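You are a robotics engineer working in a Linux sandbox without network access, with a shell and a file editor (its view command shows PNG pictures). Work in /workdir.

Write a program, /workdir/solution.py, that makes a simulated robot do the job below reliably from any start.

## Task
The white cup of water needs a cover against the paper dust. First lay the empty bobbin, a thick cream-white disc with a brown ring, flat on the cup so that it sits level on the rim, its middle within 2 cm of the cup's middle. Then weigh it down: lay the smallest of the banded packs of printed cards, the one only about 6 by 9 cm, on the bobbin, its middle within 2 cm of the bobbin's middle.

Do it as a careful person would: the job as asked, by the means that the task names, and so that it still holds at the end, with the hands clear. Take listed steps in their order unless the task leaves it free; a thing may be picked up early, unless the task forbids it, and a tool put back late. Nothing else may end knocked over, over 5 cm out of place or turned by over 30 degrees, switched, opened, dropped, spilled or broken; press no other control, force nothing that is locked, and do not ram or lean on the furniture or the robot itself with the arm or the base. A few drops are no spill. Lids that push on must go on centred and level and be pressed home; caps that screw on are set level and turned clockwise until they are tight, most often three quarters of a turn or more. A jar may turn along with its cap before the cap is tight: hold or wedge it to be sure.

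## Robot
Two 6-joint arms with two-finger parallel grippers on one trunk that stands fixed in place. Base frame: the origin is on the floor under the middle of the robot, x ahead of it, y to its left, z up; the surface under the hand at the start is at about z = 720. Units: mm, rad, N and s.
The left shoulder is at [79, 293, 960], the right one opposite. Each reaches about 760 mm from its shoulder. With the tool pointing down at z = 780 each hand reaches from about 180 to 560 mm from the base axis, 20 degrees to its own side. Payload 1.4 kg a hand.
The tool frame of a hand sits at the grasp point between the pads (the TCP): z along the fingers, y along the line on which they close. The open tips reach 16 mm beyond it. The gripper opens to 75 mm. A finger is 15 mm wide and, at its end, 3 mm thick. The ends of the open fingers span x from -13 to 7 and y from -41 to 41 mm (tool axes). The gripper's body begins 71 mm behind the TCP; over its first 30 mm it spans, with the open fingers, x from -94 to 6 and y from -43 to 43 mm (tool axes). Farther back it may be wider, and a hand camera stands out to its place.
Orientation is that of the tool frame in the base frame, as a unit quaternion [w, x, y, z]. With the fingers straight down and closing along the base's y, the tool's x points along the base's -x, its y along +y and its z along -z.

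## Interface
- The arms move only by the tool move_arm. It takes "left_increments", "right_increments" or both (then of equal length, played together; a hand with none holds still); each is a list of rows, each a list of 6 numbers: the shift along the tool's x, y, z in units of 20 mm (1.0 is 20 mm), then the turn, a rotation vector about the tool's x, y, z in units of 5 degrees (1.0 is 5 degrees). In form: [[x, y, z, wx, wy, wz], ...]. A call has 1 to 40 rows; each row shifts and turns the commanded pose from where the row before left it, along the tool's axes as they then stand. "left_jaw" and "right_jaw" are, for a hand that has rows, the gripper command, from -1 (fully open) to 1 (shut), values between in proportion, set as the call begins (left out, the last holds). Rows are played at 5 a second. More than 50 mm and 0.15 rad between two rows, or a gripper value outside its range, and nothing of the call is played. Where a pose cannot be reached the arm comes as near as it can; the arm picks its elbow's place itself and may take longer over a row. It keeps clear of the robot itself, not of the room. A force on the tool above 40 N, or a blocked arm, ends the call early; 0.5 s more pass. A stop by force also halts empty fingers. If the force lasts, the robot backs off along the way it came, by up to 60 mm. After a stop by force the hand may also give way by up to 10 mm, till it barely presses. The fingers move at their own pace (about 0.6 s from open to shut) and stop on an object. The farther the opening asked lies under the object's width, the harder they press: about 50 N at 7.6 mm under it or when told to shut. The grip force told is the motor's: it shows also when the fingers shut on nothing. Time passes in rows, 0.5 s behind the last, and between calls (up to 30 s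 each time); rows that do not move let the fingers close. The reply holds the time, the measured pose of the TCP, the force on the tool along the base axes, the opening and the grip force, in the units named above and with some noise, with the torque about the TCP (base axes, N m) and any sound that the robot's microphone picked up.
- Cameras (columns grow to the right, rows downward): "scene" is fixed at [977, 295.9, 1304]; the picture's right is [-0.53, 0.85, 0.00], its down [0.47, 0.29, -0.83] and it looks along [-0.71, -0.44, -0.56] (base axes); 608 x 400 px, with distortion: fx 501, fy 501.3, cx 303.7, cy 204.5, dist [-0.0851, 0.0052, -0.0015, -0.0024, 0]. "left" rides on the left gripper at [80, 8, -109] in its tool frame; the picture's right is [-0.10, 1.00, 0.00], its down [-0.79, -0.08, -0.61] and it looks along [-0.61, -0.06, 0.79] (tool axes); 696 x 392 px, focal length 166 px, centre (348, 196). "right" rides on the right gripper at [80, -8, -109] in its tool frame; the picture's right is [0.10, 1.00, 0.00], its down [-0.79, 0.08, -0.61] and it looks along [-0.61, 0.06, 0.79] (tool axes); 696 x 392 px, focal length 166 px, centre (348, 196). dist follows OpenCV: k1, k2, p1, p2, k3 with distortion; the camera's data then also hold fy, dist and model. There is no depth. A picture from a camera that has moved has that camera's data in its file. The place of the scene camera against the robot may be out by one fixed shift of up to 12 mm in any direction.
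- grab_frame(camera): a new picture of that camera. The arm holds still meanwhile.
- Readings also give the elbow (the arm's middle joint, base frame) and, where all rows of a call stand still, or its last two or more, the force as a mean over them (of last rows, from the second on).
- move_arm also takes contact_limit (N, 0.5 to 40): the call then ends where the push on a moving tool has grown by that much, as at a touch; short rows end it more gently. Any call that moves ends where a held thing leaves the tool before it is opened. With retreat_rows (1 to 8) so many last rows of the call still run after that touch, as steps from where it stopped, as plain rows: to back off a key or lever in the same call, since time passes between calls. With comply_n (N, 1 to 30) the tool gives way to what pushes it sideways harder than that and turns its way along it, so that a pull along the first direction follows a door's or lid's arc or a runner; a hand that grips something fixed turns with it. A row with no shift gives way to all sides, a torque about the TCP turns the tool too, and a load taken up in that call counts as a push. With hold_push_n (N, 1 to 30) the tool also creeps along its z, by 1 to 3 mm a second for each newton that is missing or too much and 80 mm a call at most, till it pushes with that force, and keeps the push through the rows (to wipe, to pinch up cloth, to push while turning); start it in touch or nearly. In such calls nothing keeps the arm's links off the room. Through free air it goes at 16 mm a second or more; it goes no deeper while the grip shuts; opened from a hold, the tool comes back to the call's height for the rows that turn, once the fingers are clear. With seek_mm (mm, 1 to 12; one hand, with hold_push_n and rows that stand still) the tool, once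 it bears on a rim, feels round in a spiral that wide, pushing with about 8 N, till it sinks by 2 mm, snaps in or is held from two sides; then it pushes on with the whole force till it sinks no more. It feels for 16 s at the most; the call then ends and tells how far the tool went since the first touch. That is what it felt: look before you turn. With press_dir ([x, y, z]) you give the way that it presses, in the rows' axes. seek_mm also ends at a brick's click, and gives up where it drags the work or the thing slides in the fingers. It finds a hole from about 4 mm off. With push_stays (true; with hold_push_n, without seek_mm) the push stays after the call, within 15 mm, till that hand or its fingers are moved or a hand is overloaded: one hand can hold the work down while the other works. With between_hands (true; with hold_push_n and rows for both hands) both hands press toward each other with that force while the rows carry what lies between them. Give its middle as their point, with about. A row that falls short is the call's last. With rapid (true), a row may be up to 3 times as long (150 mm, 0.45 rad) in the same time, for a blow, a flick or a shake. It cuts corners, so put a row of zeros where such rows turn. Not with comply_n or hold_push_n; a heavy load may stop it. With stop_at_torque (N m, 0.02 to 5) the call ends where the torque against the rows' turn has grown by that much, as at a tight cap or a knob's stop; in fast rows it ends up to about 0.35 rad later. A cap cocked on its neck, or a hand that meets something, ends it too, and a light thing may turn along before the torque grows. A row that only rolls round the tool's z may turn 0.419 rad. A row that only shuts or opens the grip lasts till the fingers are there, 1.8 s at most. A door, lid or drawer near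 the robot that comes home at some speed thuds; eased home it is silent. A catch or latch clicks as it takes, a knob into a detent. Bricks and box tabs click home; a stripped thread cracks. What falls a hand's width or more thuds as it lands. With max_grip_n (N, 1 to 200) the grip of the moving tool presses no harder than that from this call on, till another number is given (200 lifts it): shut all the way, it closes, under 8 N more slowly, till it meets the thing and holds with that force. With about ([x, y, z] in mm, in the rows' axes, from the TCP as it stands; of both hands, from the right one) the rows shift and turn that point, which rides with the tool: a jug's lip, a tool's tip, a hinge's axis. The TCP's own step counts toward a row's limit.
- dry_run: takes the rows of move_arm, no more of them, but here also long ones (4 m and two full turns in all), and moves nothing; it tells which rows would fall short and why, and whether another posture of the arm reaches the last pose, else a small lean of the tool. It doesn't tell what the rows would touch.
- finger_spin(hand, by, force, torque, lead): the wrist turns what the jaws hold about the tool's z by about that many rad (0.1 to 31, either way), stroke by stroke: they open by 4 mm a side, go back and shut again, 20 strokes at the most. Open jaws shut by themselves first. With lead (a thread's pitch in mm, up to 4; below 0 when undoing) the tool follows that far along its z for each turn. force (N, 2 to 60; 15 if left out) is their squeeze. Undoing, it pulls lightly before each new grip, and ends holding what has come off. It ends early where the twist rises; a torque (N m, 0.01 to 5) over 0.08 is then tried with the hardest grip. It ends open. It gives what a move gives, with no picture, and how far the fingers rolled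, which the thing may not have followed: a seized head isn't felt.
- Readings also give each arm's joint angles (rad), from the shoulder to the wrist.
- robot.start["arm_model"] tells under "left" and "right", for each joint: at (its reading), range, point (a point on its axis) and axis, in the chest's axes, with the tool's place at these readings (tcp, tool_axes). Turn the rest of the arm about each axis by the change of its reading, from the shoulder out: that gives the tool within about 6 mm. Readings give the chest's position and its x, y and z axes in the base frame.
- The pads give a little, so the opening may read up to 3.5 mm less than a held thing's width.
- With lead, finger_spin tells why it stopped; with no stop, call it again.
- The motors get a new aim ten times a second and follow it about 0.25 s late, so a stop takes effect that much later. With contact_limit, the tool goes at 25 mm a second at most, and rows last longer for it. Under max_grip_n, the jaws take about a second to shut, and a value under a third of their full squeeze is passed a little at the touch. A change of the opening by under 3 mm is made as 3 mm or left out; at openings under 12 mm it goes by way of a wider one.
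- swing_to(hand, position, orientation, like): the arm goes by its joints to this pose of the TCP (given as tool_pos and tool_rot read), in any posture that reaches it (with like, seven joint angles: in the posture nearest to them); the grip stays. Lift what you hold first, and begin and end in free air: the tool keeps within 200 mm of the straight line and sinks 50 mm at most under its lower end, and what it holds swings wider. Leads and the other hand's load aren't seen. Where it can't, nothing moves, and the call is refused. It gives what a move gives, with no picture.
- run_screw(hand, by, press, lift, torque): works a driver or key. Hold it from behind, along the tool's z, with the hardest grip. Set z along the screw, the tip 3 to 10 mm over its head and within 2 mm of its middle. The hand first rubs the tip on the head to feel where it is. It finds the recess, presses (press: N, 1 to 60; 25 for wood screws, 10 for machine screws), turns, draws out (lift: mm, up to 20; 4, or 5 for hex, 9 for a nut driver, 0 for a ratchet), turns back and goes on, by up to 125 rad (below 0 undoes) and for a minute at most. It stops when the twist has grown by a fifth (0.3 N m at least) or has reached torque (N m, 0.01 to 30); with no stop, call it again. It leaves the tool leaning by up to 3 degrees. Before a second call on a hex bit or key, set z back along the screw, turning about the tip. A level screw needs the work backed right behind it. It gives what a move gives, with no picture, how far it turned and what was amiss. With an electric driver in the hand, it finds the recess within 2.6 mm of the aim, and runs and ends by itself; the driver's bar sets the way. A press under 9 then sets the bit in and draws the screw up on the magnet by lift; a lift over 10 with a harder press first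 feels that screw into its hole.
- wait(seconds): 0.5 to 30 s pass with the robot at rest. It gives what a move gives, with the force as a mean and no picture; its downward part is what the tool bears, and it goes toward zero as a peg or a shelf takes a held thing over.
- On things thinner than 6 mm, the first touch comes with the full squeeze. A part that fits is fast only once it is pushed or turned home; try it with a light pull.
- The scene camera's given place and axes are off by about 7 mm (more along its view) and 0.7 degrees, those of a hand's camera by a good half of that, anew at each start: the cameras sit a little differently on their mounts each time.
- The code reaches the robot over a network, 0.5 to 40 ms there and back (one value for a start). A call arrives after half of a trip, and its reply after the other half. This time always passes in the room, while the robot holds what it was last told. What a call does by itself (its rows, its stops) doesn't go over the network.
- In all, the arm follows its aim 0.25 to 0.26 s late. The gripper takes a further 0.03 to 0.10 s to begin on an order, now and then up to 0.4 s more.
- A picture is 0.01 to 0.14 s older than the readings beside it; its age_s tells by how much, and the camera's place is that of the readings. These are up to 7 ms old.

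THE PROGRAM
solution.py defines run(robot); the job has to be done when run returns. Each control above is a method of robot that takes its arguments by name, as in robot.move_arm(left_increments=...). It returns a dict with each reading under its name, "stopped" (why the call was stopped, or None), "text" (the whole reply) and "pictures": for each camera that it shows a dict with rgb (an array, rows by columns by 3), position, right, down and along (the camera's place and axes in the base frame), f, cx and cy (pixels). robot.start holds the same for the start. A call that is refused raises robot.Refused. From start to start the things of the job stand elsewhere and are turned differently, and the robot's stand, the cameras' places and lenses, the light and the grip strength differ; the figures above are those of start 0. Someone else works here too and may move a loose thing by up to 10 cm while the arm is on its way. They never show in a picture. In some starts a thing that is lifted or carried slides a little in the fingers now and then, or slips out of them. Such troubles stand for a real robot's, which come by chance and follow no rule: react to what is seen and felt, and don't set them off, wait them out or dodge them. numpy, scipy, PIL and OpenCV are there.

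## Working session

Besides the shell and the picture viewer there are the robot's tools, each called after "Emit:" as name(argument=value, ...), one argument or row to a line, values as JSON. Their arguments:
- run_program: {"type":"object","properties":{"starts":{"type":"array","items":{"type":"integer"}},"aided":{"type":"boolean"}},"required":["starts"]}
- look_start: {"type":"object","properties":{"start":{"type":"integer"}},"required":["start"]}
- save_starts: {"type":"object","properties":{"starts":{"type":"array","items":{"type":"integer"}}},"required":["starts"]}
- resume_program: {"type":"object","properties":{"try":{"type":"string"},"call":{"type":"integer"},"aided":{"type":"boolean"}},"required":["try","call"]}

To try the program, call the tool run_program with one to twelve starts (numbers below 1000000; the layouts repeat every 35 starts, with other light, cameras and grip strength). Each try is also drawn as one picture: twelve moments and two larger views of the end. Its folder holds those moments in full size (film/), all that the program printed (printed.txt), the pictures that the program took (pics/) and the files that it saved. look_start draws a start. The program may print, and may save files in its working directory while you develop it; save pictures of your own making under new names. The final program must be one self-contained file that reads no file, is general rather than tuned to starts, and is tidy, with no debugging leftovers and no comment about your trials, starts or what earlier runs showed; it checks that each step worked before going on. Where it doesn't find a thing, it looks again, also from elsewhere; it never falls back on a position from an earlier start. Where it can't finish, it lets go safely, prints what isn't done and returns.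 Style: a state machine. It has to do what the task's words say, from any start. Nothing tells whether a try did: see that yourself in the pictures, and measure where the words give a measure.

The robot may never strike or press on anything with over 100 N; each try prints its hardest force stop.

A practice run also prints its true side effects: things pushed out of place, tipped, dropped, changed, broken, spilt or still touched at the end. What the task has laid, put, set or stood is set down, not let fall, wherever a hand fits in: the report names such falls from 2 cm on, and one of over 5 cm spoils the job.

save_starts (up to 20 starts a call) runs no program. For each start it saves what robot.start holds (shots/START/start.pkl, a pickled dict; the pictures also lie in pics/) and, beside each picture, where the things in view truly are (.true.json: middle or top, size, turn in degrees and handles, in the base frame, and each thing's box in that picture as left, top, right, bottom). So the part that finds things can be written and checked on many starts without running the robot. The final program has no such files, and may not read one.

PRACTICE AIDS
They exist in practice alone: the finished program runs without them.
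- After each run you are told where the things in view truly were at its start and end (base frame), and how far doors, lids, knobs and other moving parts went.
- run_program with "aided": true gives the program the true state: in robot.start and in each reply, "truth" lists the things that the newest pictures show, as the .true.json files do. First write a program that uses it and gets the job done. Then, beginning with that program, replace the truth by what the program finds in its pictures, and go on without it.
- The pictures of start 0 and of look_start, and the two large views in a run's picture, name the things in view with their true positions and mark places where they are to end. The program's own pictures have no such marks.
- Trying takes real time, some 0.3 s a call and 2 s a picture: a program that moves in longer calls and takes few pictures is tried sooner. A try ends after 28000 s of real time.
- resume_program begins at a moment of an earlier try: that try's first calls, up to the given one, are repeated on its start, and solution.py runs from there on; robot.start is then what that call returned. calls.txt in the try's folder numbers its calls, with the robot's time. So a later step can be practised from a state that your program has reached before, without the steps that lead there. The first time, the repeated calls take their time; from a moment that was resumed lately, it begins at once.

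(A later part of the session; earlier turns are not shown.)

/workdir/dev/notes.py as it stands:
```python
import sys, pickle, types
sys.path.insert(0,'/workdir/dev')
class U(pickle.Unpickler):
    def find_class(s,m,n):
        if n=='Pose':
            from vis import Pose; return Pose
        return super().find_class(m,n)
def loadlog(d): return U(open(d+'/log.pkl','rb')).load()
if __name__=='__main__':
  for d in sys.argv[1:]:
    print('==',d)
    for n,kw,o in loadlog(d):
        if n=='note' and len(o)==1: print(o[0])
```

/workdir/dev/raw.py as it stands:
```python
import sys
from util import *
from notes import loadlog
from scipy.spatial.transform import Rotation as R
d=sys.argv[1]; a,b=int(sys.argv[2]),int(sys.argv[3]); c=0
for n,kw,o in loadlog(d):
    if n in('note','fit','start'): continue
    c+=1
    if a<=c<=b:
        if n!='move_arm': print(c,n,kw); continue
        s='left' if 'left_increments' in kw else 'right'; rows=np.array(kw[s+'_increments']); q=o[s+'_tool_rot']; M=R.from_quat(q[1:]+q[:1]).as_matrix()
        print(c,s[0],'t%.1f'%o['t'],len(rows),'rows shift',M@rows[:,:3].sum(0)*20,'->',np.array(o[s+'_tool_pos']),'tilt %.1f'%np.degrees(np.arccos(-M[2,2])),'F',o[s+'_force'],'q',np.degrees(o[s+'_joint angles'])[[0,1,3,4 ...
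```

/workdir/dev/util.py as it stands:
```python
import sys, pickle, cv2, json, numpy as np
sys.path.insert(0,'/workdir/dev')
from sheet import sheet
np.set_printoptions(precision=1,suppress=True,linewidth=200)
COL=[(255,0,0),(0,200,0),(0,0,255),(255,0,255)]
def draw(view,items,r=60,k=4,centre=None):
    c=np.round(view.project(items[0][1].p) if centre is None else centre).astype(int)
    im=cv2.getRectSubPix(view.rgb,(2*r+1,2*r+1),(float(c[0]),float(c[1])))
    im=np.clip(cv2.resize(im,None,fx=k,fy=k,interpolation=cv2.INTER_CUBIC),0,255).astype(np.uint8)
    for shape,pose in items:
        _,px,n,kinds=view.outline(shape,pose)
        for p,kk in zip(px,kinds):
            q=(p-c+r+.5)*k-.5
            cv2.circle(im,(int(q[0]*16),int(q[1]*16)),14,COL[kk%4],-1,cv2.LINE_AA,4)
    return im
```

```bash
cd /workdir && python3 dev/notes.py runs/010_start13 | sed -n '/^# grasp/,/^# plan/p' | sed -n 1,52p | cut -c1-210
```

```text
# grasp call 24
# lift call 25
   follow 2 miss [1.9 1.5 0.5] lag [-3.   1.  -4.8] slack 245
  -- picture 7 right call 28 E[445 -86 757] t1 W[695 -79 758] t0 S[541 161 735] t0
     fit bobbin q0.61 [457.2 -89.4 742.2] d [0.4 0.2 1.7] lean [-0.  -0.3] held
     in hand [ 8.2 -0.   8.2] pitch 55.1 open 69.2 11.2
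# carry call 28
# aim call 30
  -- picture 8 right call 31 E[655  17 859] t1 W[695 -79 758] t0 S[541 161 735] t0
     fit bobbin q0.58 [660.8   6.5 823.6] d [ 0.6  0.6 -0.1] lean [ 0.4 -1.2] held
     in hand [7.8 0.3 8.9] pitch 55.2 open 69.2 10.8
     fit cup q0.83 [693.5 -93.  724.3] d [ -5.5  -8.3 -17.2] lean [ 0.9 -2.2] doubt 35.0
   follow 5 miss [0.2 0.6 0.2] lag [0.4 3.5 6.8] slack 19
  -- picture 9 right call 37 E[681 -89 809] t3 W[695 -79 758] t0 S[541 161 735] t0
     fit bobbin q0.54 [698.1 -92.  796.5] d [ 0.6  0.  -0.1] lean [-0.2  0.4] held
     in hand [7.5 0.1 9.4] pitch 55.0 open 69.2 11.0
     fit cup q0.13 [698.3 -91.2 729.1] d [0.7 0.2 4.9] lean [ 0.1 -0.5] doubt 4.0
!! noted the cup is no longer where it was
   follow 5 miss [-1.1 -0.4 -3.7] lag [-1.8  0.2 -9.4] slack 17
# carry call 42
# aim call 43
  -- picture 10 right call 44 E[ 703 -177  834] t3 W[695 -79 758] t0 S[541 161 735] t0
     fit bobbin q0.54 [ 720.  -181.3  819.8] d [-0.2 -0.4  0. ] lean [ 0.2 -0.3] held
     in hand [ 7.6 -0.3  9.2] pitch 54.7 open 69.2 11.4
     fit cup q0.66 [705.1 -82.2 744.4] d [ 7.5  9.2 20.2] lean [-0.7  1.1] doubt 35.0
   follow 5 miss [ 0.2 -0.2 -0.9] lag [ 0.6 -0.2  6.5] slack 12
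  -- picture 11 right call 50 E[685 -83 830] t2 W[695 -79 758] t0 S[541 161 735] t0
     fit bobbin q0.49 [703.3 -83.5 817.1] d [-0.  -0.5  0.2] lean [-0.4  0.2] held
     in hand [ 7.6 -0.8  9. ] pitch 54.7 open 69.2 11.7
     fit cup q0.69 [706.8 -81.4 745.7] d [3.4 1.9 2.1] lean [-0.2  0.8] doubt 4.0
  -- picture 12 right call 52 E[684 -83 821] t3 W[695 -79 758] t0 S[541 161 735] t0
     fit bobbin q0.53 [702.5 -83.5 808.3] d [ 0.2 -0.1  0. ] lean [ 0. -1.] held
     in hand [ 7.4 -0.9  9.2] pitch 54.5 open 69.2 10.8
     fit cup q0.75 [707.5 -81.6 745.7] d [1.8 0.1 0.1] lean [0.1 0.7] doubt 4.0
# lay call 52
   lower (gap,lag,fz) 12.5/8.0/1 5.5/6.0/3 0.3/3.3/1 0.4/5.9/1 -0.9/7.1/2 -1.1/9.4/3 -0.7/5.8/0
   lower miss [-1.8 -0.6  0.7] slack 14
# inspect call 62
  -- picture 13 right call 63 E[691 -80 808] t0 W[695 -79 758] t0 S[541 161 735] t0
     fit bobbin q0.51 [699.8 -81.2 795.1] d [-8.6 -0.5 -0.3] lean [-2.  2.] doubt 6.0
     fit cup q0.77 [704.  -80.2 745.2] d [-2.5  1.2 -0.4] lean [-0.2  0.1] doubt 6.0
# survey call 64
  -- picture 14 scene call 65 E[691 -80 808] t0 W[695 -79 758] t0 S[541 161 735] t0
     search cup z758 q0.39 [701.3 -78.7 767.7]
     search bobbin z733 q0.31 [624.9 -97.8 742.6]
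     search bobbin z808 q0.74 [699.  -78.7 817.6]
     search pack z735 q0.78 [533.9 158.5 725.7]
# plan call 65
# grasp call 82
# lift call 83
   follow 4 miss [-1.4 -0.7 -2.1] lag [ -7.7  -5.8 -23.6] slack 35
  -- picture 19 right call 88 E[691 -80 808] t0 W[695 -79 758] t0 S[542 161 761] t0
```

```bash
cd /workdir && python3 dev/notes.py runs/010_start15 | sed -n '/^# grasp/,/^# plan/p' | sed -n 1,33p | cut -c1-210; python3 dev/notes.py runs/010_start10 | sed -n '/^# aim/,/^# survey/p' | sed -n 1,22p | cut -c1-210
```

```text
# grasp call 23
# lift call 24
   follow 2 miss [0.5 0.2 0.3] lag [-1.3 -0.6 -4.7] slack 272
  -- picture 7 right call 27 E[ 483 -151  756] t1 W[ 733 -125  758] t0 S[568  55 735] t0
     fit bobbin q0.64 [ 477.5 -146.1  770.1] d [-0.5  0.3  0.1] lean [ 0.3 -0.3] held
     in hand [ 8.   0.5 10.6] pitch 54.3 open 70.3 7.2
# carry call 27
# aim call 29
  -- picture 8 right call 30 E[699 -39 836] t2 W[ 733 -125  758] t0 S[568  55 735] t0
     fit bobbin q0.47 [698.3 -34.4 855.8] d [-0.  -0.1 -0.1] lean [-0.  -0.6] held
     in hand [ 8.1  0.4 10.6] pitch 54.7 open 70.3 7.2
     fit cup q0.78 [ 731.5 -120.4  778.5] d [0.2 1.2 8.9] lean [0. 1.] doubt 35.0
   follow 6 miss [-0.3 -0.2 -1.2] lag [-0.   1.   6.8] slack 25
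  -- picture 9 right call 37 E[ 733 -119  836] t1 W[ 733 -125  758] t0 S[568  55 735] t0
     fit bobbin q0.49 [ 730.4 -119.9  851.4] d [ 0.2  0.3 -0.1] lean [-0.   0.2] held
     in hand [ 8.1  0.6 10.9] pitch 54.7 open 70.3 7.3
     fit cup q0.72 [ 731.3 -125.8  772.2] d [ 1.4 -5.4 -5.6] lean [-0.3 -0.1] doubt 4.0
  -- picture 10 right call 42 E[ 733 -125  818] t1 W[ 733 -125  758] t0 S[568  55 735] t0
     fit bobbin q0.57 [ 731.4 -125.8  833.1] d [0.1 0.1 0.1] lean [0.2 0.2] held
     in hand [ 7.9  0.7 11. ] pitch 54.5 open 70.3 7.3
     fit cup q0.80 [ 731.  -126.6  772.8] d [-0.5 -0.4  0.6] lean [0.4 0.2] doubt 4.0
# lay call 42
   lower (gap,lag,fz) 7.6/9.0/2 4.6/8.5/3 3.2/9.6/2 -0.7/8.2/1 -0.4/11.0/2 -1.3/12.6/2 -1.1/15.3/3 -0.5/11.9/0
   lower miss [-2.7 -1.   0.5] slack 30
# inspect call 53
  -- picture 11 right call 54 E[ 736 -125  808] t0 W[ 733 -125  758] t0 S[568  55 735] t0
     fit bobbin q0.53 [ 729.4 -126.3  823.7] d [-4.2 -1.4  0.8] lean [-0.3 -0.7] doubt 6.0
     fit cup q0.78 [ 731.1 -125.6  773. ] d [0.4 0.5 0.1] lean [0.1 0.1] doubt 6.0
# survey call 55
  -- picture 12 scene call 56 E[ 736 -125  808] t0 W[ 733 -125  758] t0 S[568  55 735] t0
     search cup z758 q0.38 [ 740.9 -127.   766.2]
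     search bobbin z733 q0.27 [ 739.8 -190.7  741.2]
     search bobbin z808 q0.83 [ 742.9 -136.9  805.6]
# aim call 43
  -- picture 12 right call 44 E[ 457 -162  845] t1 W[419 -80 758] t0 S[367  54 735] t0
     fit bobbin q0.57 [ 461.2 -159.6  848. ] d [ 2.2  1.1 -0.7] lean [-0.2  0.7] held
     in hand [ 3.1 -0.1  9.6] pitch 33.6 open 68.8 10.4
     fit cup q0.83 [414.6 -83.1 764.1] d [-4.4 -6.3  2.8] lean [ 0.4 -0.5] doubt 35.0
   follow 4 miss [2.3 0.2 1.6] lag [-1.  -2.   1.1] slack 201
  -- picture 13 right call 49 E[411 -90 832] t1 W[419 -80 758] t0 S[367  54 735] t0
     fit bobbin q0.57 [410.9 -84.3 835.9] d [-2.2 -1.7  0.8] lean [ 0.6 -1.1] held
     in hand [ 5.  -0.4  7.4] pitch 34.2 open 68.8 10.8
     fit cup q0.62 [415.3 -75.4 764.7] d [-0.2  6.9  0.4] lean [-0.8 -0.3] doubt 4.0
  -- picture 14 right call 52 E[414 -86 823] t0 W[419 -80 758] t0 S[367  54 735] t0
     fit bobbin q0.60 [414.3 -79.9 827.1] d [-0.2 -0.2  0.3] lean [0.4 0.2] held
     in hand [ 5.1 -0.4  7. ] pitch 34.0 open 68.8 10.3
     fit cup q0.64 [415.3 -76.6 764.9] d [-0.4 -0.   0.3] lean [-0.2  0.1] doubt 4.0
# lay call 52
   lower (gap,lag,fz) 7.8/2.7/2 5.2/2.6/2 4.5/4.4/2 1.5/3.9/2 -0.4/4.5/2 -2.1/5.3/3 -2.8/7.1/3 -3.0/9.4/3 -3.4/11.5/6 -3.1/7.8/2
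   lower miss [-6.  -4.   3.1] slack 208
# inspect call 65
  -- picture 15 right call 66 E[422 -79 808] t0 W[419 -80 758] t0 S[367  54 735] t0
     fit bobbin q0.70 [423.1 -69.9 811.5] d [ 1.7  2.9 -0.7] lean [0.2 0.6] doubt 6.0
     fit cup q0.61 [413.6 -76.3 766.2] d [-1.5  0.5  1.3] lean [0.1 0.2] doubt 6.0
# survey call 67
```

```bash
cd /workdir && python3 dev/notes.py runs/010_start13 | tail -42 | grep -v search | cut -c1-230;  python3 dev/notes.py runs/010_start15 | tail -36 | grep -v search | cut -c1-230
```

```text
     fit pack q0.75 [558.3 156.  724.4] d [ 0.6 -0.   0. ] lean [0.1 0.1] doubt 6.0
   follow 5 miss [-1.2 -0.7 -1.7] lag [-1.   0.2  4.9] slack 38
  -- picture 32 right call 187 E[692 -67 808] t0 W[695 -79 758] t0 S[547 164 735] t0
     fit pack q0.80 [558.2 156.3 724.6] d [-0.   0.2  0.2] lean [-0.1 -0.1] doubt 6.0
# grasp call 187
# lift call 188
   follow 4 miss [1.6 1.1 2.7] lag [-10.5  -8.1 -26.5] slack 37
  -- picture 33 right call 193 E[692 -67 808] t0 W[695 -79 758] t0 S[546 161 756] t1
     fit pack q0.70 [557.  154.9 747.1] d [-0.4 -0.6 -0.1] lean [ 0.6 -0.6] held
     in hand [ 0.7 -0.1 21.5] pitch 55.6 open 59.5 40.0
# carry call 193
# aim call 196
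  -- picture 34 right call 197 E[692 -67 808] t0 W[695 -79 758] t0 S[641  26 857] t2
     fit pack q0.74 [651.7  18.6 847.6] d [0.1 0.  0.7] lean [ 0.5 -1.2] held
     in hand [ 0.1 -0.1 21.1] pitch 54.7 open 59.5 40.2
     fit bobbin q0.69 [708.4 -72.7 797.8] d [10.2 -4.8  1.6] lean [0.3 0. ] doubt 35.0
   follow 5 miss [-1.5 -1.6 -0.5] lag [-4.   2.  -4.7] slack 19
  -- picture 35 right call 203 E[692 -67 808] t0 W[695 -79 758] t0 S[699 -65 859] t1
     fit pack q0.70 [710.1 -70.8 847.9] d [ 0.  -0.  -0.1] lean [-0.6  0.5] held
     in hand [ 0.1 -0.2 21.2] pitch 54.8 open 59.5 40.1
     fit bobbin q0.55 [703.9 -72.7 796. ] d [-4.4 -0.4 -1.2] lean [ 0.5 -0.3] doubt 4.0
  -- picture 36 right call 206 E[692 -67 808] t0 W[695 -79 758] t0 S[694 -68 845] t5
     fit pack q0.60 [704.3 -73.6 836.5] d [-0.6 -0.4 -0.3] lean [ 0.2 -1.2] held
     in hand [ 0.8 -0.3 20.7] pitch 56.3 open 59.5 40.2
     fit bobbin q0.52 [704.1 -71.7 795.9] d [-0.2  0.5 -0.2] lean [ 0.  -0.2] doubt 4.0
# lay call 206
   lower (gap,lag,fz) 8.2/-5.4/0 7.8/-3.3/1 5.9/-2.7/-0 5.2/-0.9/1 5.5/1.9/1 4.5/3.4/3 3.6/5.0/3 4.1/1.5/0
   lower miss [-3.4 -1.1 -4.1] slack 27
# inspect call 217
  -- picture 37 right call 218 E[694 -65 808] t0 W[695 -79 758] t0 S[697 -65 836] t0
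     fit pack q0.53 [705.4 -68.  824. ] d [-2.3  2.4 -4.2] lean [-0.4  1.4] doubt 6.0
     fit bobbin q0.72 [703.9 -67.4 794.5] d [-0.4  4.3 -1.5] lean [-0.2 -0.1] doubt 6.0
     fit cup q0.23 [699.8 -67.1 746.9] d [1.6 0.8 1.2] lean [-0. -0.] doubt 6.0
# survey call 219
  -- picture 38 scene call 220 E[694 -65 808] t0 W[695 -79 758] t0 S[697 -65 836] t0
# finish call 220
cpu 34
   follow 4 miss [1.8 0.7 2.1] lag [ -9.8  -5.9 -22.9] slack 105
  -- picture 26 right call 124 E[ 736 -125  808] t0 W[ 733 -125  758] t0 S[590  19 756] t1
     fit pack q0.71 [584.6  24.7 773.4] d [-1.3 -0.8  0.5] lean [ 0.5 -0.5] held
     in hand [ 6.   0.1 12.2] pitch 55.7 open 59.5 41.2
# carry call 124
# aim call 126
  -- picture 27 right call 127 E[ 736 -125  808] t0 W[ 733 -125  758] t0 S[698 -34 867] t1
     fit pack q0.69 [695.6 -32.  882.5] d [ 0.6  0.1 -0.2] lean [ 0.7 -1. ] held
     in hand [ 5.9 -0.  12.8] pitch 56.0 open 59.5 40.5
     fit bobbin q0.68 [ 729.1 -122.   824.6] d [-1.8  1.8  2.9] lean [-0.8 -0.7] doubt 35.0
   follow 6 miss [-0.1 -1.   0.8] lag [-2.5  2.1 -1.4] slack 30
  -- picture 28 right call 134 E[ 736 -125  808] t0 W[ 733 -125  758] t0 S[ 731 -121  860] t1
     fit pack q0.78 [ 729.8 -121.8  875.5] d [-0.2  0.  -0.2] lean [-0.5  0. ] held
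     in hand [ 6.2  0.1 12.7] pitch 56.2 open 59.5 40.0
     fit bobbin q0.62 [ 731.5 -126.7  825.2] d [ 1.5 -3.7 -1.3] lean [-0.4  1.8] doubt 4.0
  -- picture 29 right call 136 E[ 736 -125  808] t0 W[ 733 -125  758] t0 S[ 729 -123  843] t1
     fit pack q0.74 [ 727.1 -124.7  859.5] d [-0.1 -0.1 -0.3] lean [ 0.4 -2. ] held
     in hand [ 6.4  0.  12.8] pitch 56.5 open 59.5 40.8
     fit bobbin q0.66 [ 728.9 -128.4  826.3] d [-0.7 -1.3  1.3] lean [ 0.6 -0.2] doubt 4.0
# lay call 136
   lower (gap,lag,fz) -1.0/-15.9/-2 -1.1/-13.5/-1 -1.5/-11.4/-1 -1.4/-8.8/-0 -1.4/-6.3/-1 -1.6/-4.0/0 -1.8/-1.7/1 -2.5/0.1/0 -2.8/2.3/1 -2.9/4.7/0 -2.5/1.1/0
   lower miss [-3.6 -3.1  2.5] slack 42
# inspect call 150
  -- picture 30 right call 151 E[ 743 -123  808] t0 W[ 733 -125  758] t0 S[ 739 -123  836] t0
     fit pack q0.70 [ 735.4 -124.4  851. ] d [ 2.4  0.3 -1. ] lean [ 0.5 -0.6] doubt 6.0
     fit bobbin q0.59 [ 731.4 -126.   822.3] d [ 2.4  1.9 -4. ] lean [0.1 0.1] doubt 6.0
     fit cup q0.70 [ 725.6 -127.2  773.8] d [-5.2 -3.4  2.6] lean [-0.2 -0.2] doubt 6.0
# survey call 152
  -- picture 31 scene call 153 E[ 743 -123  808] t0 W[ 733 -125  758] t0 S[ 739 -123  836] t0
# finish call 153
cpu 26
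```

```bash
cd /workdir && python3 dev/raw.py runs/010_start13 26 44 | cut -c1-200; python3 - <<'E'
import sys; sys.path.insert(0,'dev')
from notes import loadlog
import numpy as np
L=loadlog('runs/010_start13'); g=-1
for n,kw,o in L:
    if n=='grab_frame':
        g+=1
        if g in(7,8,9,10): print(g,[k for k in o],o['pictures']['right']['position'],o['pictures']['right'].get('age_s'))
    if n=='fit' and o['grab'] in (7,8,9,10) and o['name']=='bobbin': print('   cam',o['cam'][0])
E
```

```text
26 r t26.2 2 rows shift [ 0.  -0.  12.5] -> [454.4 -90.1 734.6] tilt 50.8 F [1.1, 1.0, -2.3] q [ 28.4  42.1 130.4 -43.3  90.8  -0.3] open 69.2  
27 r t27.2 2 rows shift [ 3.1  1.2 19.5] -> [455.5 -90.4 753.6] tilt 50.4 F [-0.2, 1.4, -2.6] q [ 28.2  37.9 130.4 -38.8  90.7  -0.4] open 69.2  
28 grab_frame {'camera': 'right'}
29 r t29.0 5 rows shift [-2.4  1.1 80.1] -> [454.2 -90.1 832.1] tilt 50.2 F [0.7, -0.3, -2.8] q [ 28.3  22.  129.  -21.1  90.7  -0.4] open 69.2  
30 r t32.0 12 rows shift [205.8  90.7  -3.8] -> [658.6   5.  835.1] tilt 49.6 F [-3.1, -1.6, 0.0] q [27.2 69.2 41.3 20.  90.7 -0.3] open 69.2  
31 grab_frame {'camera': 'right'}
32 r t33.6 3 rows shift [  5.9 -20.   -5.4] -> [666.4 -14.8 831.4] tilt 49.6 F [0.2, 0.5, 0.6] q [26.2 69.1 42.3 19.3 94.8  3.2] open 69.2  
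33 r t34.7 3 rows shift [  6.4 -19.3  -7.2] -> [674.3 -33.8 830.1] tilt 49.2 F [-4.5, -1.9, 1.1] q [24.5 69.4 41.7 19.9 95.1  3.6] open 69.2  
34 r t35.9 3 rows shift [  6.1 -19.7 -11.2] -> [681.5 -53.1 822.9] tilt 49.3 F [2.5, 0.2, 1.9] q [22.6 69.2 43.9 17.8 94.3  2.7] open 69.2  
35 r t37.0 3 rows shift [  6.3 -19.9  -9.4] -> [687.5 -72.1 812.5] tilt 48.7 F [-11.0, -3.5, 2.2] q [20.4 70.1 44.  17.2 92.   0.9] open 69.2  
36 r t38.4 3 rows shift [  7.5 -20.5  -4.3] -> [694.8 -93.2 808. ] tilt 48.7 F [7.7, 3.4, 0.3] q [18.2 70.5 44.4 16.5 90.5 -0.5] open 69.2  
37 grab_frame {'camera': 'right'}
38 r t39.6 1 rows shift [-0. -0. 10.] -> [695.  -93.5 808.3] tilt 48.4 F [5.5, 2.2, -0.6] q [18.1 70.7 43.7 17.1 90.5 -0.5] open 69.2  
39 r t40.6 2 rows shift [ 0.4  0.5 19.7] -> [690.  -95.4 811.4] tilt 46.6 F [-1.5, 0.0, -2.0] q [18.1 70.5 42.4 20.5 90.5 -0.6] open 69.2  
40 r t41.5 2 rows shift [ 4.9  2.2 16.6] -> [695.5 -94.4 830.3] tilt 48.3 F [14.4, 5.4, -3.1] q [18.1 69.6 40.9 21.3 90.4 -0.6] open 69.2  
41 r t42.3 1 rows shift [-0.8  1.2 -2.3] -> [695.4 -93.2 832.1] tilt 48.5 F [12.8, 4.2, -1.9] q [18.2 69.3 41.  21.2 90.4 -0.5] open 69.2  
42 r t43.0 1 rows shift [-0.7 -0.  -4.1] -> [695.9 -92.8 831.7] tilt 49.0 F [4.1, 1.1, 0.2] q [18.2 69.  42.  20.1 90.4 -0.5] open 69.2  
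43 r t44.6 5 rows shift [ 11.7 -92.9  -9. ] -> [ 716.9 -181.5  831.4] tilt 47.7 F [-5.1, -0.7, 0.3] q [10.5 70.2 38.9 23.1 90.8 -0.4] open 69.2  
44 grab_frame {'camera': 'right'}
7 ['stopped', 'text', 'taken', 'truth', 'pictures'] [ 339.7 -160.1  761.4] 0.044
   cam [ 339.31093938 -161.86666769  748.22991163]
8 ['stopped', 'text', 'taken', 'truth', 'pictures'] [542.  -62.5 846. ] 0.047
   cam [541.02971559 -64.29389002 831.66411936]
9 ['stopped', 'text', 'taken', 'truth', 'pictures'] [ 569.2 -142.5  819.9] 0.021
   cam [ 568.19766605 -143.81880894  801.23202643]
10 ['stopped', 'text', 'taken', 'truth', 'pictures'] [ 586.1 -212.3  845.8] 0.018
   cam [ 584.40731394 -214.11582996  827.14370787]
```

```bash
cd /workdir && python3 dev/notes.py runs/010_start13 | grep -E "picture|^#|!!|lower|grip" | sed -n '27,75p' | cut -c1-180; python3 dev/notes.py runs/010_start5 | sed -n '/^# lay/,/^# reach_in/p' | head -24 | cut -c1-180
```

```text
# lay call 52
   lower (gap,lag,fz) 12.5/8.0/1 5.5/6.0/3 0.3/3.3/1 0.4/5.9/1 -0.9/7.1/2 -1.1/9.4/3 -0.7/5.8/0
   lower miss [-1.8 -0.6  0.7] slack 14
# inspect call 62
  -- picture 13 right call 63 E[691 -80 808] t0 W[695 -79 758] t0 S[541 161 735] t0
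# survey call 64
  -- picture 14 scene call 65 E[691 -80 808] t0 W[695 -79 758] t0 S[541 161 735] t0
# plan call 65
   grip pack right h42 t55.5 o4 cost 15.6 spot None twist [-0.5 -4.   0.6] mount q0.69
# approach call 65
  -- picture 15 right call 69 E[691 -80 808] t0 W[695 -79 758] t0 S[541 161 735] t0
   grip pack right h45 t55.5 o4 cost 15.7 spot None twist [-0.4 -3.9  0.6] mount q0.69
# reach_in call 69
  -- picture 16 right call 71 E[691 -80 808] t0 W[695 -79 758] t0 S[541 161 735] t0
  -- picture 17 right call 75 E[691 -80 808] t0 W[695 -79 758] t0 S[541 161 735] t0
  -- picture 18 right call 82 E[691 -80 808] t0 W[695 -79 758] t0 S[541 161 735] t0
# grasp call 82
# lift call 83
  -- picture 19 right call 88 E[691 -80 808] t0 W[695 -79 758] t0 S[542 161 761] t0
# carry call 88
# aim call 90
  -- picture 20 right call 91 E[691 -80 808] t0 W[695 -79 758] t0 S[642  12 853] t5
  -- picture 21 right call 101 E[691 -80 808] t0 W[695 -79 758] t0 S[696 -80 850] t4
!! noted the pack has slid down in the fingers
# recover call 101
# carry call 106
# lay call 108
   lower (gap,lag,fz) 29.0/-1.0/1 24.3/-1.6/2 20.4/-3.0/0 14.0/-6.9/2 14.3/-4.1/0 13.4/-2.5/-1 11.6/-1.8/1 10.8/-0.1/0 4.4/-4.0/1 4.5/-1.4/0 4.1/0.7/1 3.7/2.8/1 3.3/4.9/3 3.7/1.3/1
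   lower miss [-3.1 -1.7 -3.7] slack 33
# survey call 125
  -- picture 22 scene call 126 E[692 -67 808] t0 W[695 -79 758] t0 S[544 162 735] t0
# plan call 126
   grip pack right h43 t55.5 o4 cost 16.1 spot None twist [-0.3 -4.1  0.4] mount q0.79
# approach call 126
  -- picture 23 right call 130 E[692 -67 808] t0 W[695 -79 758] t0 S[544 162 735] t0
   grip pack right h46 t55.5 o4 cost 16.6 spot None twist [-0.5 -3.8  0.6] mount q0.79
# reach_in call 130
  -- picture 24 right call 132 E[692 -67 808] t0 W[695 -79 758] t0 S[544 162 735] t0
  -- picture 25 right call 136 E[692 -67 808] t0 W[695 -79 758] t0 S[544 162 735] t0
  -- picture 26 right call 143 E[692 -67 808] t0 W[695 -79 758] t0 S[544 162 735] t0
# grasp call 143
# lift call 144
  -- picture 27 right call 150 E[692 -67 808] t0 W[695 -79 758] t0 S[542 159 741] t1
!! noted the pack has slid down in the fingers
# recover call 150
# lay call 151
   lower (gap,lag,fz) 16.3/-18.6/-1 21.0/-11.4/-1 24.0/-5.9/-1 23.5/-3.9/-0 21.5/-3.4/1 21.5/-0.9/1 20.1/0.2/1 17.4/0.0/0 13.9/-1.0/1 10.3/-2.1/-0 5.9/-4.0/1 5.7/-1.7/1 5.1/0.2/2 4
   lower miss [-3.5 -1.4 -5.6] slack 26
# survey call 170
# lay call 42
   lower (gap,lag,fz) 7.6/6.6/1 4.2/5.7/2 5.1/9.1/1 3.1/9.6/3 1.3/10.3/2 -2.4/9.1/1 -3.3/10.7/2 -3.4/13.1/3 -3.5/15.5/3 -3.0/12.0/2
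   lower miss [-2.7 -0.4  3. ] slack 29
# inspect call 55
  -- picture 11 right call 56 E[709 -78 808] t0 W[715 -75 758] t0 S[589 108 735] t0
     fit bobbin q0.45 [712.9 -74.2 818.8] d [-3.4  0.2  1.5] lean [-3.1  2.5] doubt 6.0
!! noted the bobbin does not lie where it was laid
# recover call 56
# survey call 60
  -- picture 12 scene call 61 E[709 -78 808] t0 W[715 -75 758] t0 S[589 108 735] t0
     search cup z758 q0.44 [719.7 -72.4 768.5]
     search bobbin z733 q0.31 [ 682.4 -124.1  736.6]
     search bobbin z808 q0.86 [709.1 -83.2 804.7]
     search pack z735 q0.73 [588.  104.3 740.4]
# plan call 61
   grip bobbin right h19 t55.5 o0 cost 18.5 spot None twist [ 0.4  3.5 -0.5] mount q0.64
# approach call 61
  -- picture 13 right call 63 E[709 -78 808] t0 W[715 -75 758] t0 S[589 108 735] t0
     fit bobbin q0.77 [705.2 -79.  813.6] d [-5.1  2.2  5.6] lean [ 0.4 -0.8] doubt 35.0
   grip bobbin right h19 t55.5 o0 cost 18.5 spot None twist [ 0.3  2.6 -0.4] mount q0.64
# reach_in call 63
# lay call 98
   lower (gap,lag,fz) 7.9/9.9/0 5.2/9.7/1 3.5/10.5/3 0.0/9.5/2 -0.5/11.5/2 -0.9/13.6/3 -0.9/16.1/2 -0.6/12.4/2
   lower miss [-1.9 -0.8  0.6] slack 33
```

```bash
cd /workdir && python3 dev/notes.py runs/010_start13 | sed -n '/^# lift call 83/,/^# lay call 108/p' | cut -c1-180; python3 dev/raw.py runs/010_start13 88 108 | cut -c1-190; python3 dev/show.py runs/010_start13 3 19 20 21; cp view/m.png view/m1.png; python3 dev/show.py runs/010_start5 3 9 10 11; python3 -c "
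import cv2,numpy as np
cv2.imwrite('view/m.png',np.vstack([cv2.imread('view/m1.png'),cv2.imread('view/m.png')]))"
```

```text
# lift call 83
   follow 4 miss [-1.4 -0.7 -2.1] lag [ -7.7  -5.8 -23.6] slack 35
  -- picture 19 right call 88 E[691 -80 808] t0 W[695 -79 758] t0 S[542 161 761] t0
     fit pack q0.79 [554.7 152.9 752.7] d [-1.5 -1.8 -1.2] lean [-0.8  0.8] held
     in hand [ 7.6 -0.2 12.8] pitch 54.9 open 59.5 40.1
# carry call 88
# aim call 90
  -- picture 20 right call 91 E[691 -80 808] t0 W[695 -79 758] t0 S[642  12 853] t5
     fit pack q0.65 [652.9   3.8 844.1] d [-0.3 -0.6 -4.2] lean [ 1.4 -2.3] held
     in hand [11.3 -0.5 14.9] pitch 55.9 open 59.3 39.4
     fit bobbin q0.68 [707.8 -85.8 797.2] d [11.3 -2.3  1.7] lean [ 0.1 -0.1] doubt 35.0
   follow 3 miss [0.1 0.5 1.5] lag [ -5.9  -0.9 -19.1] slack 16
   follow 6 miss [-1.  -0.1  3.2] lag [-4.4  0.6 -8.3] slack 12
  -- picture 21 right call 101 E[691 -80 808] t0 W[695 -79 758] t0 S[696 -80 850] t4
     fit pack q0.66 [708.5 -85.8 839.3] d [-0.3 -0.2 -4.6] lean [ 0.5 -1.8] held
!! noted the pack has slid down in the fingers
# recover call 101
   follow 4 miss [ 1.7 -0.3 -1.8] lag [-5.1  0.1 -7.8] slack 10
# carry call 106
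# lay call 108
88 grab_frame {'camera': 'right'}
89 r t88.4 5 rows shift [-3.  -1.7 82.7] -> [545.2 144.5 848.5] tilt 49.6 F [8.1, 7.2, -3.7] q [42.2 62.9 50.6 16.9 88.1 -2.2] open 59.5  
90 r t90.9 9 rows shift [  78.1 -160.7    0.5] -> [648.1   1.9 862.1] tilt 49.2 F [-12.5, -4.9, -1.0] q [27.3 63.7 45.6 21.4 90.3 -0.6] open 59.3  
91 grab_frame {'camera': 'right'}
92 r t92.2 1 rows shift [0.2 0.1 7.7] -> [648.4   2.1 866.2] tilt 49.0 F [-0.3, 0.4, -2.0] q [27.3 63.9 44.1 22.9 90.3 -0.6] open 59.3  
93 r t93.0 1 rows shift [-0.2 -0.1  3.6] -> [647.7   1.6 865.8] tilt 48.9 F [-4.3, -2.0, -2.7] q [27.3 64.  44.  23.3 90.3 -0.6] open 59.3  
94 r t93.7 1 rows shift [0.6 0.4 4. ] -> [648.    1.4 868.3] tilt 48.5 F [-1.6, -0.4, -2.7] q [27.3 64.2 42.8 24.4 90.3 -0.6] open 59.3  
95 r t94.9 3 rows shift [  9.5 -18.4  -0.8] -> [656.8 -15.4 864.9] tilt 50.3 F [9.8, 5.6, -2.1] q [26.6 62.6 47.9 19.4 95.3  3.5] open 59.3  
96 r t96.0 3 rows shift [ 12.6 -18.7   1.8] -> [669.7 -35.4 867.8] tilt 51.8 F [7.0, 3.6, -1.8] q [24.6 62.2 48.9 17.3 95.3  3.5] open 59.3  
97 r t97.1 2 rows shift [ 10.7 -16.3  -1.8] -> [683.1 -50.4 877.7] tilt 53.1 F [5.2, 3.4, -0.1] q [22.6 62.8 46.3 17.9 93.9  2.6] open 59.3  
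98 r t98.2 3 rows shift [  7.8 -19.1 -12.2] -> [692.5 -66.9 873.5] tilt 52.8 F [1.3, 1.0, 1.0] q [20.7 64.3 44.  18.9 92.4  1.3] open 59.0  
99 r t99.4 3 rows shift [  9.3 -20.2  -8.8] -> [700.7 -88.8 861.3] tilt 51.6 F [-3.3, -0.4, 0.1] q [18.4 66.7 41.4 20.4 90.4 -0.4] open 59.0  
100 r t100.2 1 rows shift [1.5 1.8 3.5] -> [703.1 -87.  861.6] tilt 51.4 F [-11.3, -3.2, -1.0] q [18.4 68.1 38.5 21.9 90.2 -0.4] open 59.0  
101 grab_frame {'camera': 'right'}
102 wait {'seconds': 1.5}
103 r t103.2 1 rows shift [ 0.3  0.1 10. ] -> [702.2 -87.7 862.7] tilt 50.9 F [-3.9, -0.9, -2.3] q [18.4 68.4 37.3 23.4 90.2 -0.4] open 59.0  
104 r t104.2 2 rows shift [ 2.3  1.1 19.2] -> [701.4 -88.2 872.9] tilt 49.3 F [2.5, 1.2, -1.4] q [18.3 71.7 27.5 31.5 90.1 -0.4] open 59.0  
105 r t105.2 1 rows shift [1.9 1.3 9.1] -> [707.1 -85.7 898.7] tilt 53.1 F [-13.5, -5.4, -1.8] q [18.4 67.8 31.7 27.4 90.2 -0.4] open 59.0  
106 r t106.1 2 rows shift [ -4.5  -1.4 -16.5] -> [701.6 -86.6 883.8] tilt 51.8 F [-15.6, -5.1, -2.4] q [18.5 66.6 36.7 25.  90.3 -0.4] open 59.0  
107 r t109.7 15 rows shift [-209.9  188.8   -5.3] -> [545.9 145.3 878.3] tilt 50.1 F [-5.1, -7.0, -2.6] q [42.2 61.3 47.2 21.5 88.3 -2. ] open 59.0  
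108 r t111.5 6 rows shift [  -2.3   -2.  -101.4] -> [546.  146.5 779.7] tilt 49.7 F [3.8, 3.5, -1.5] q [42.3 69.4 53.9  6.9 88.3 -1.9] open 59.0  
```

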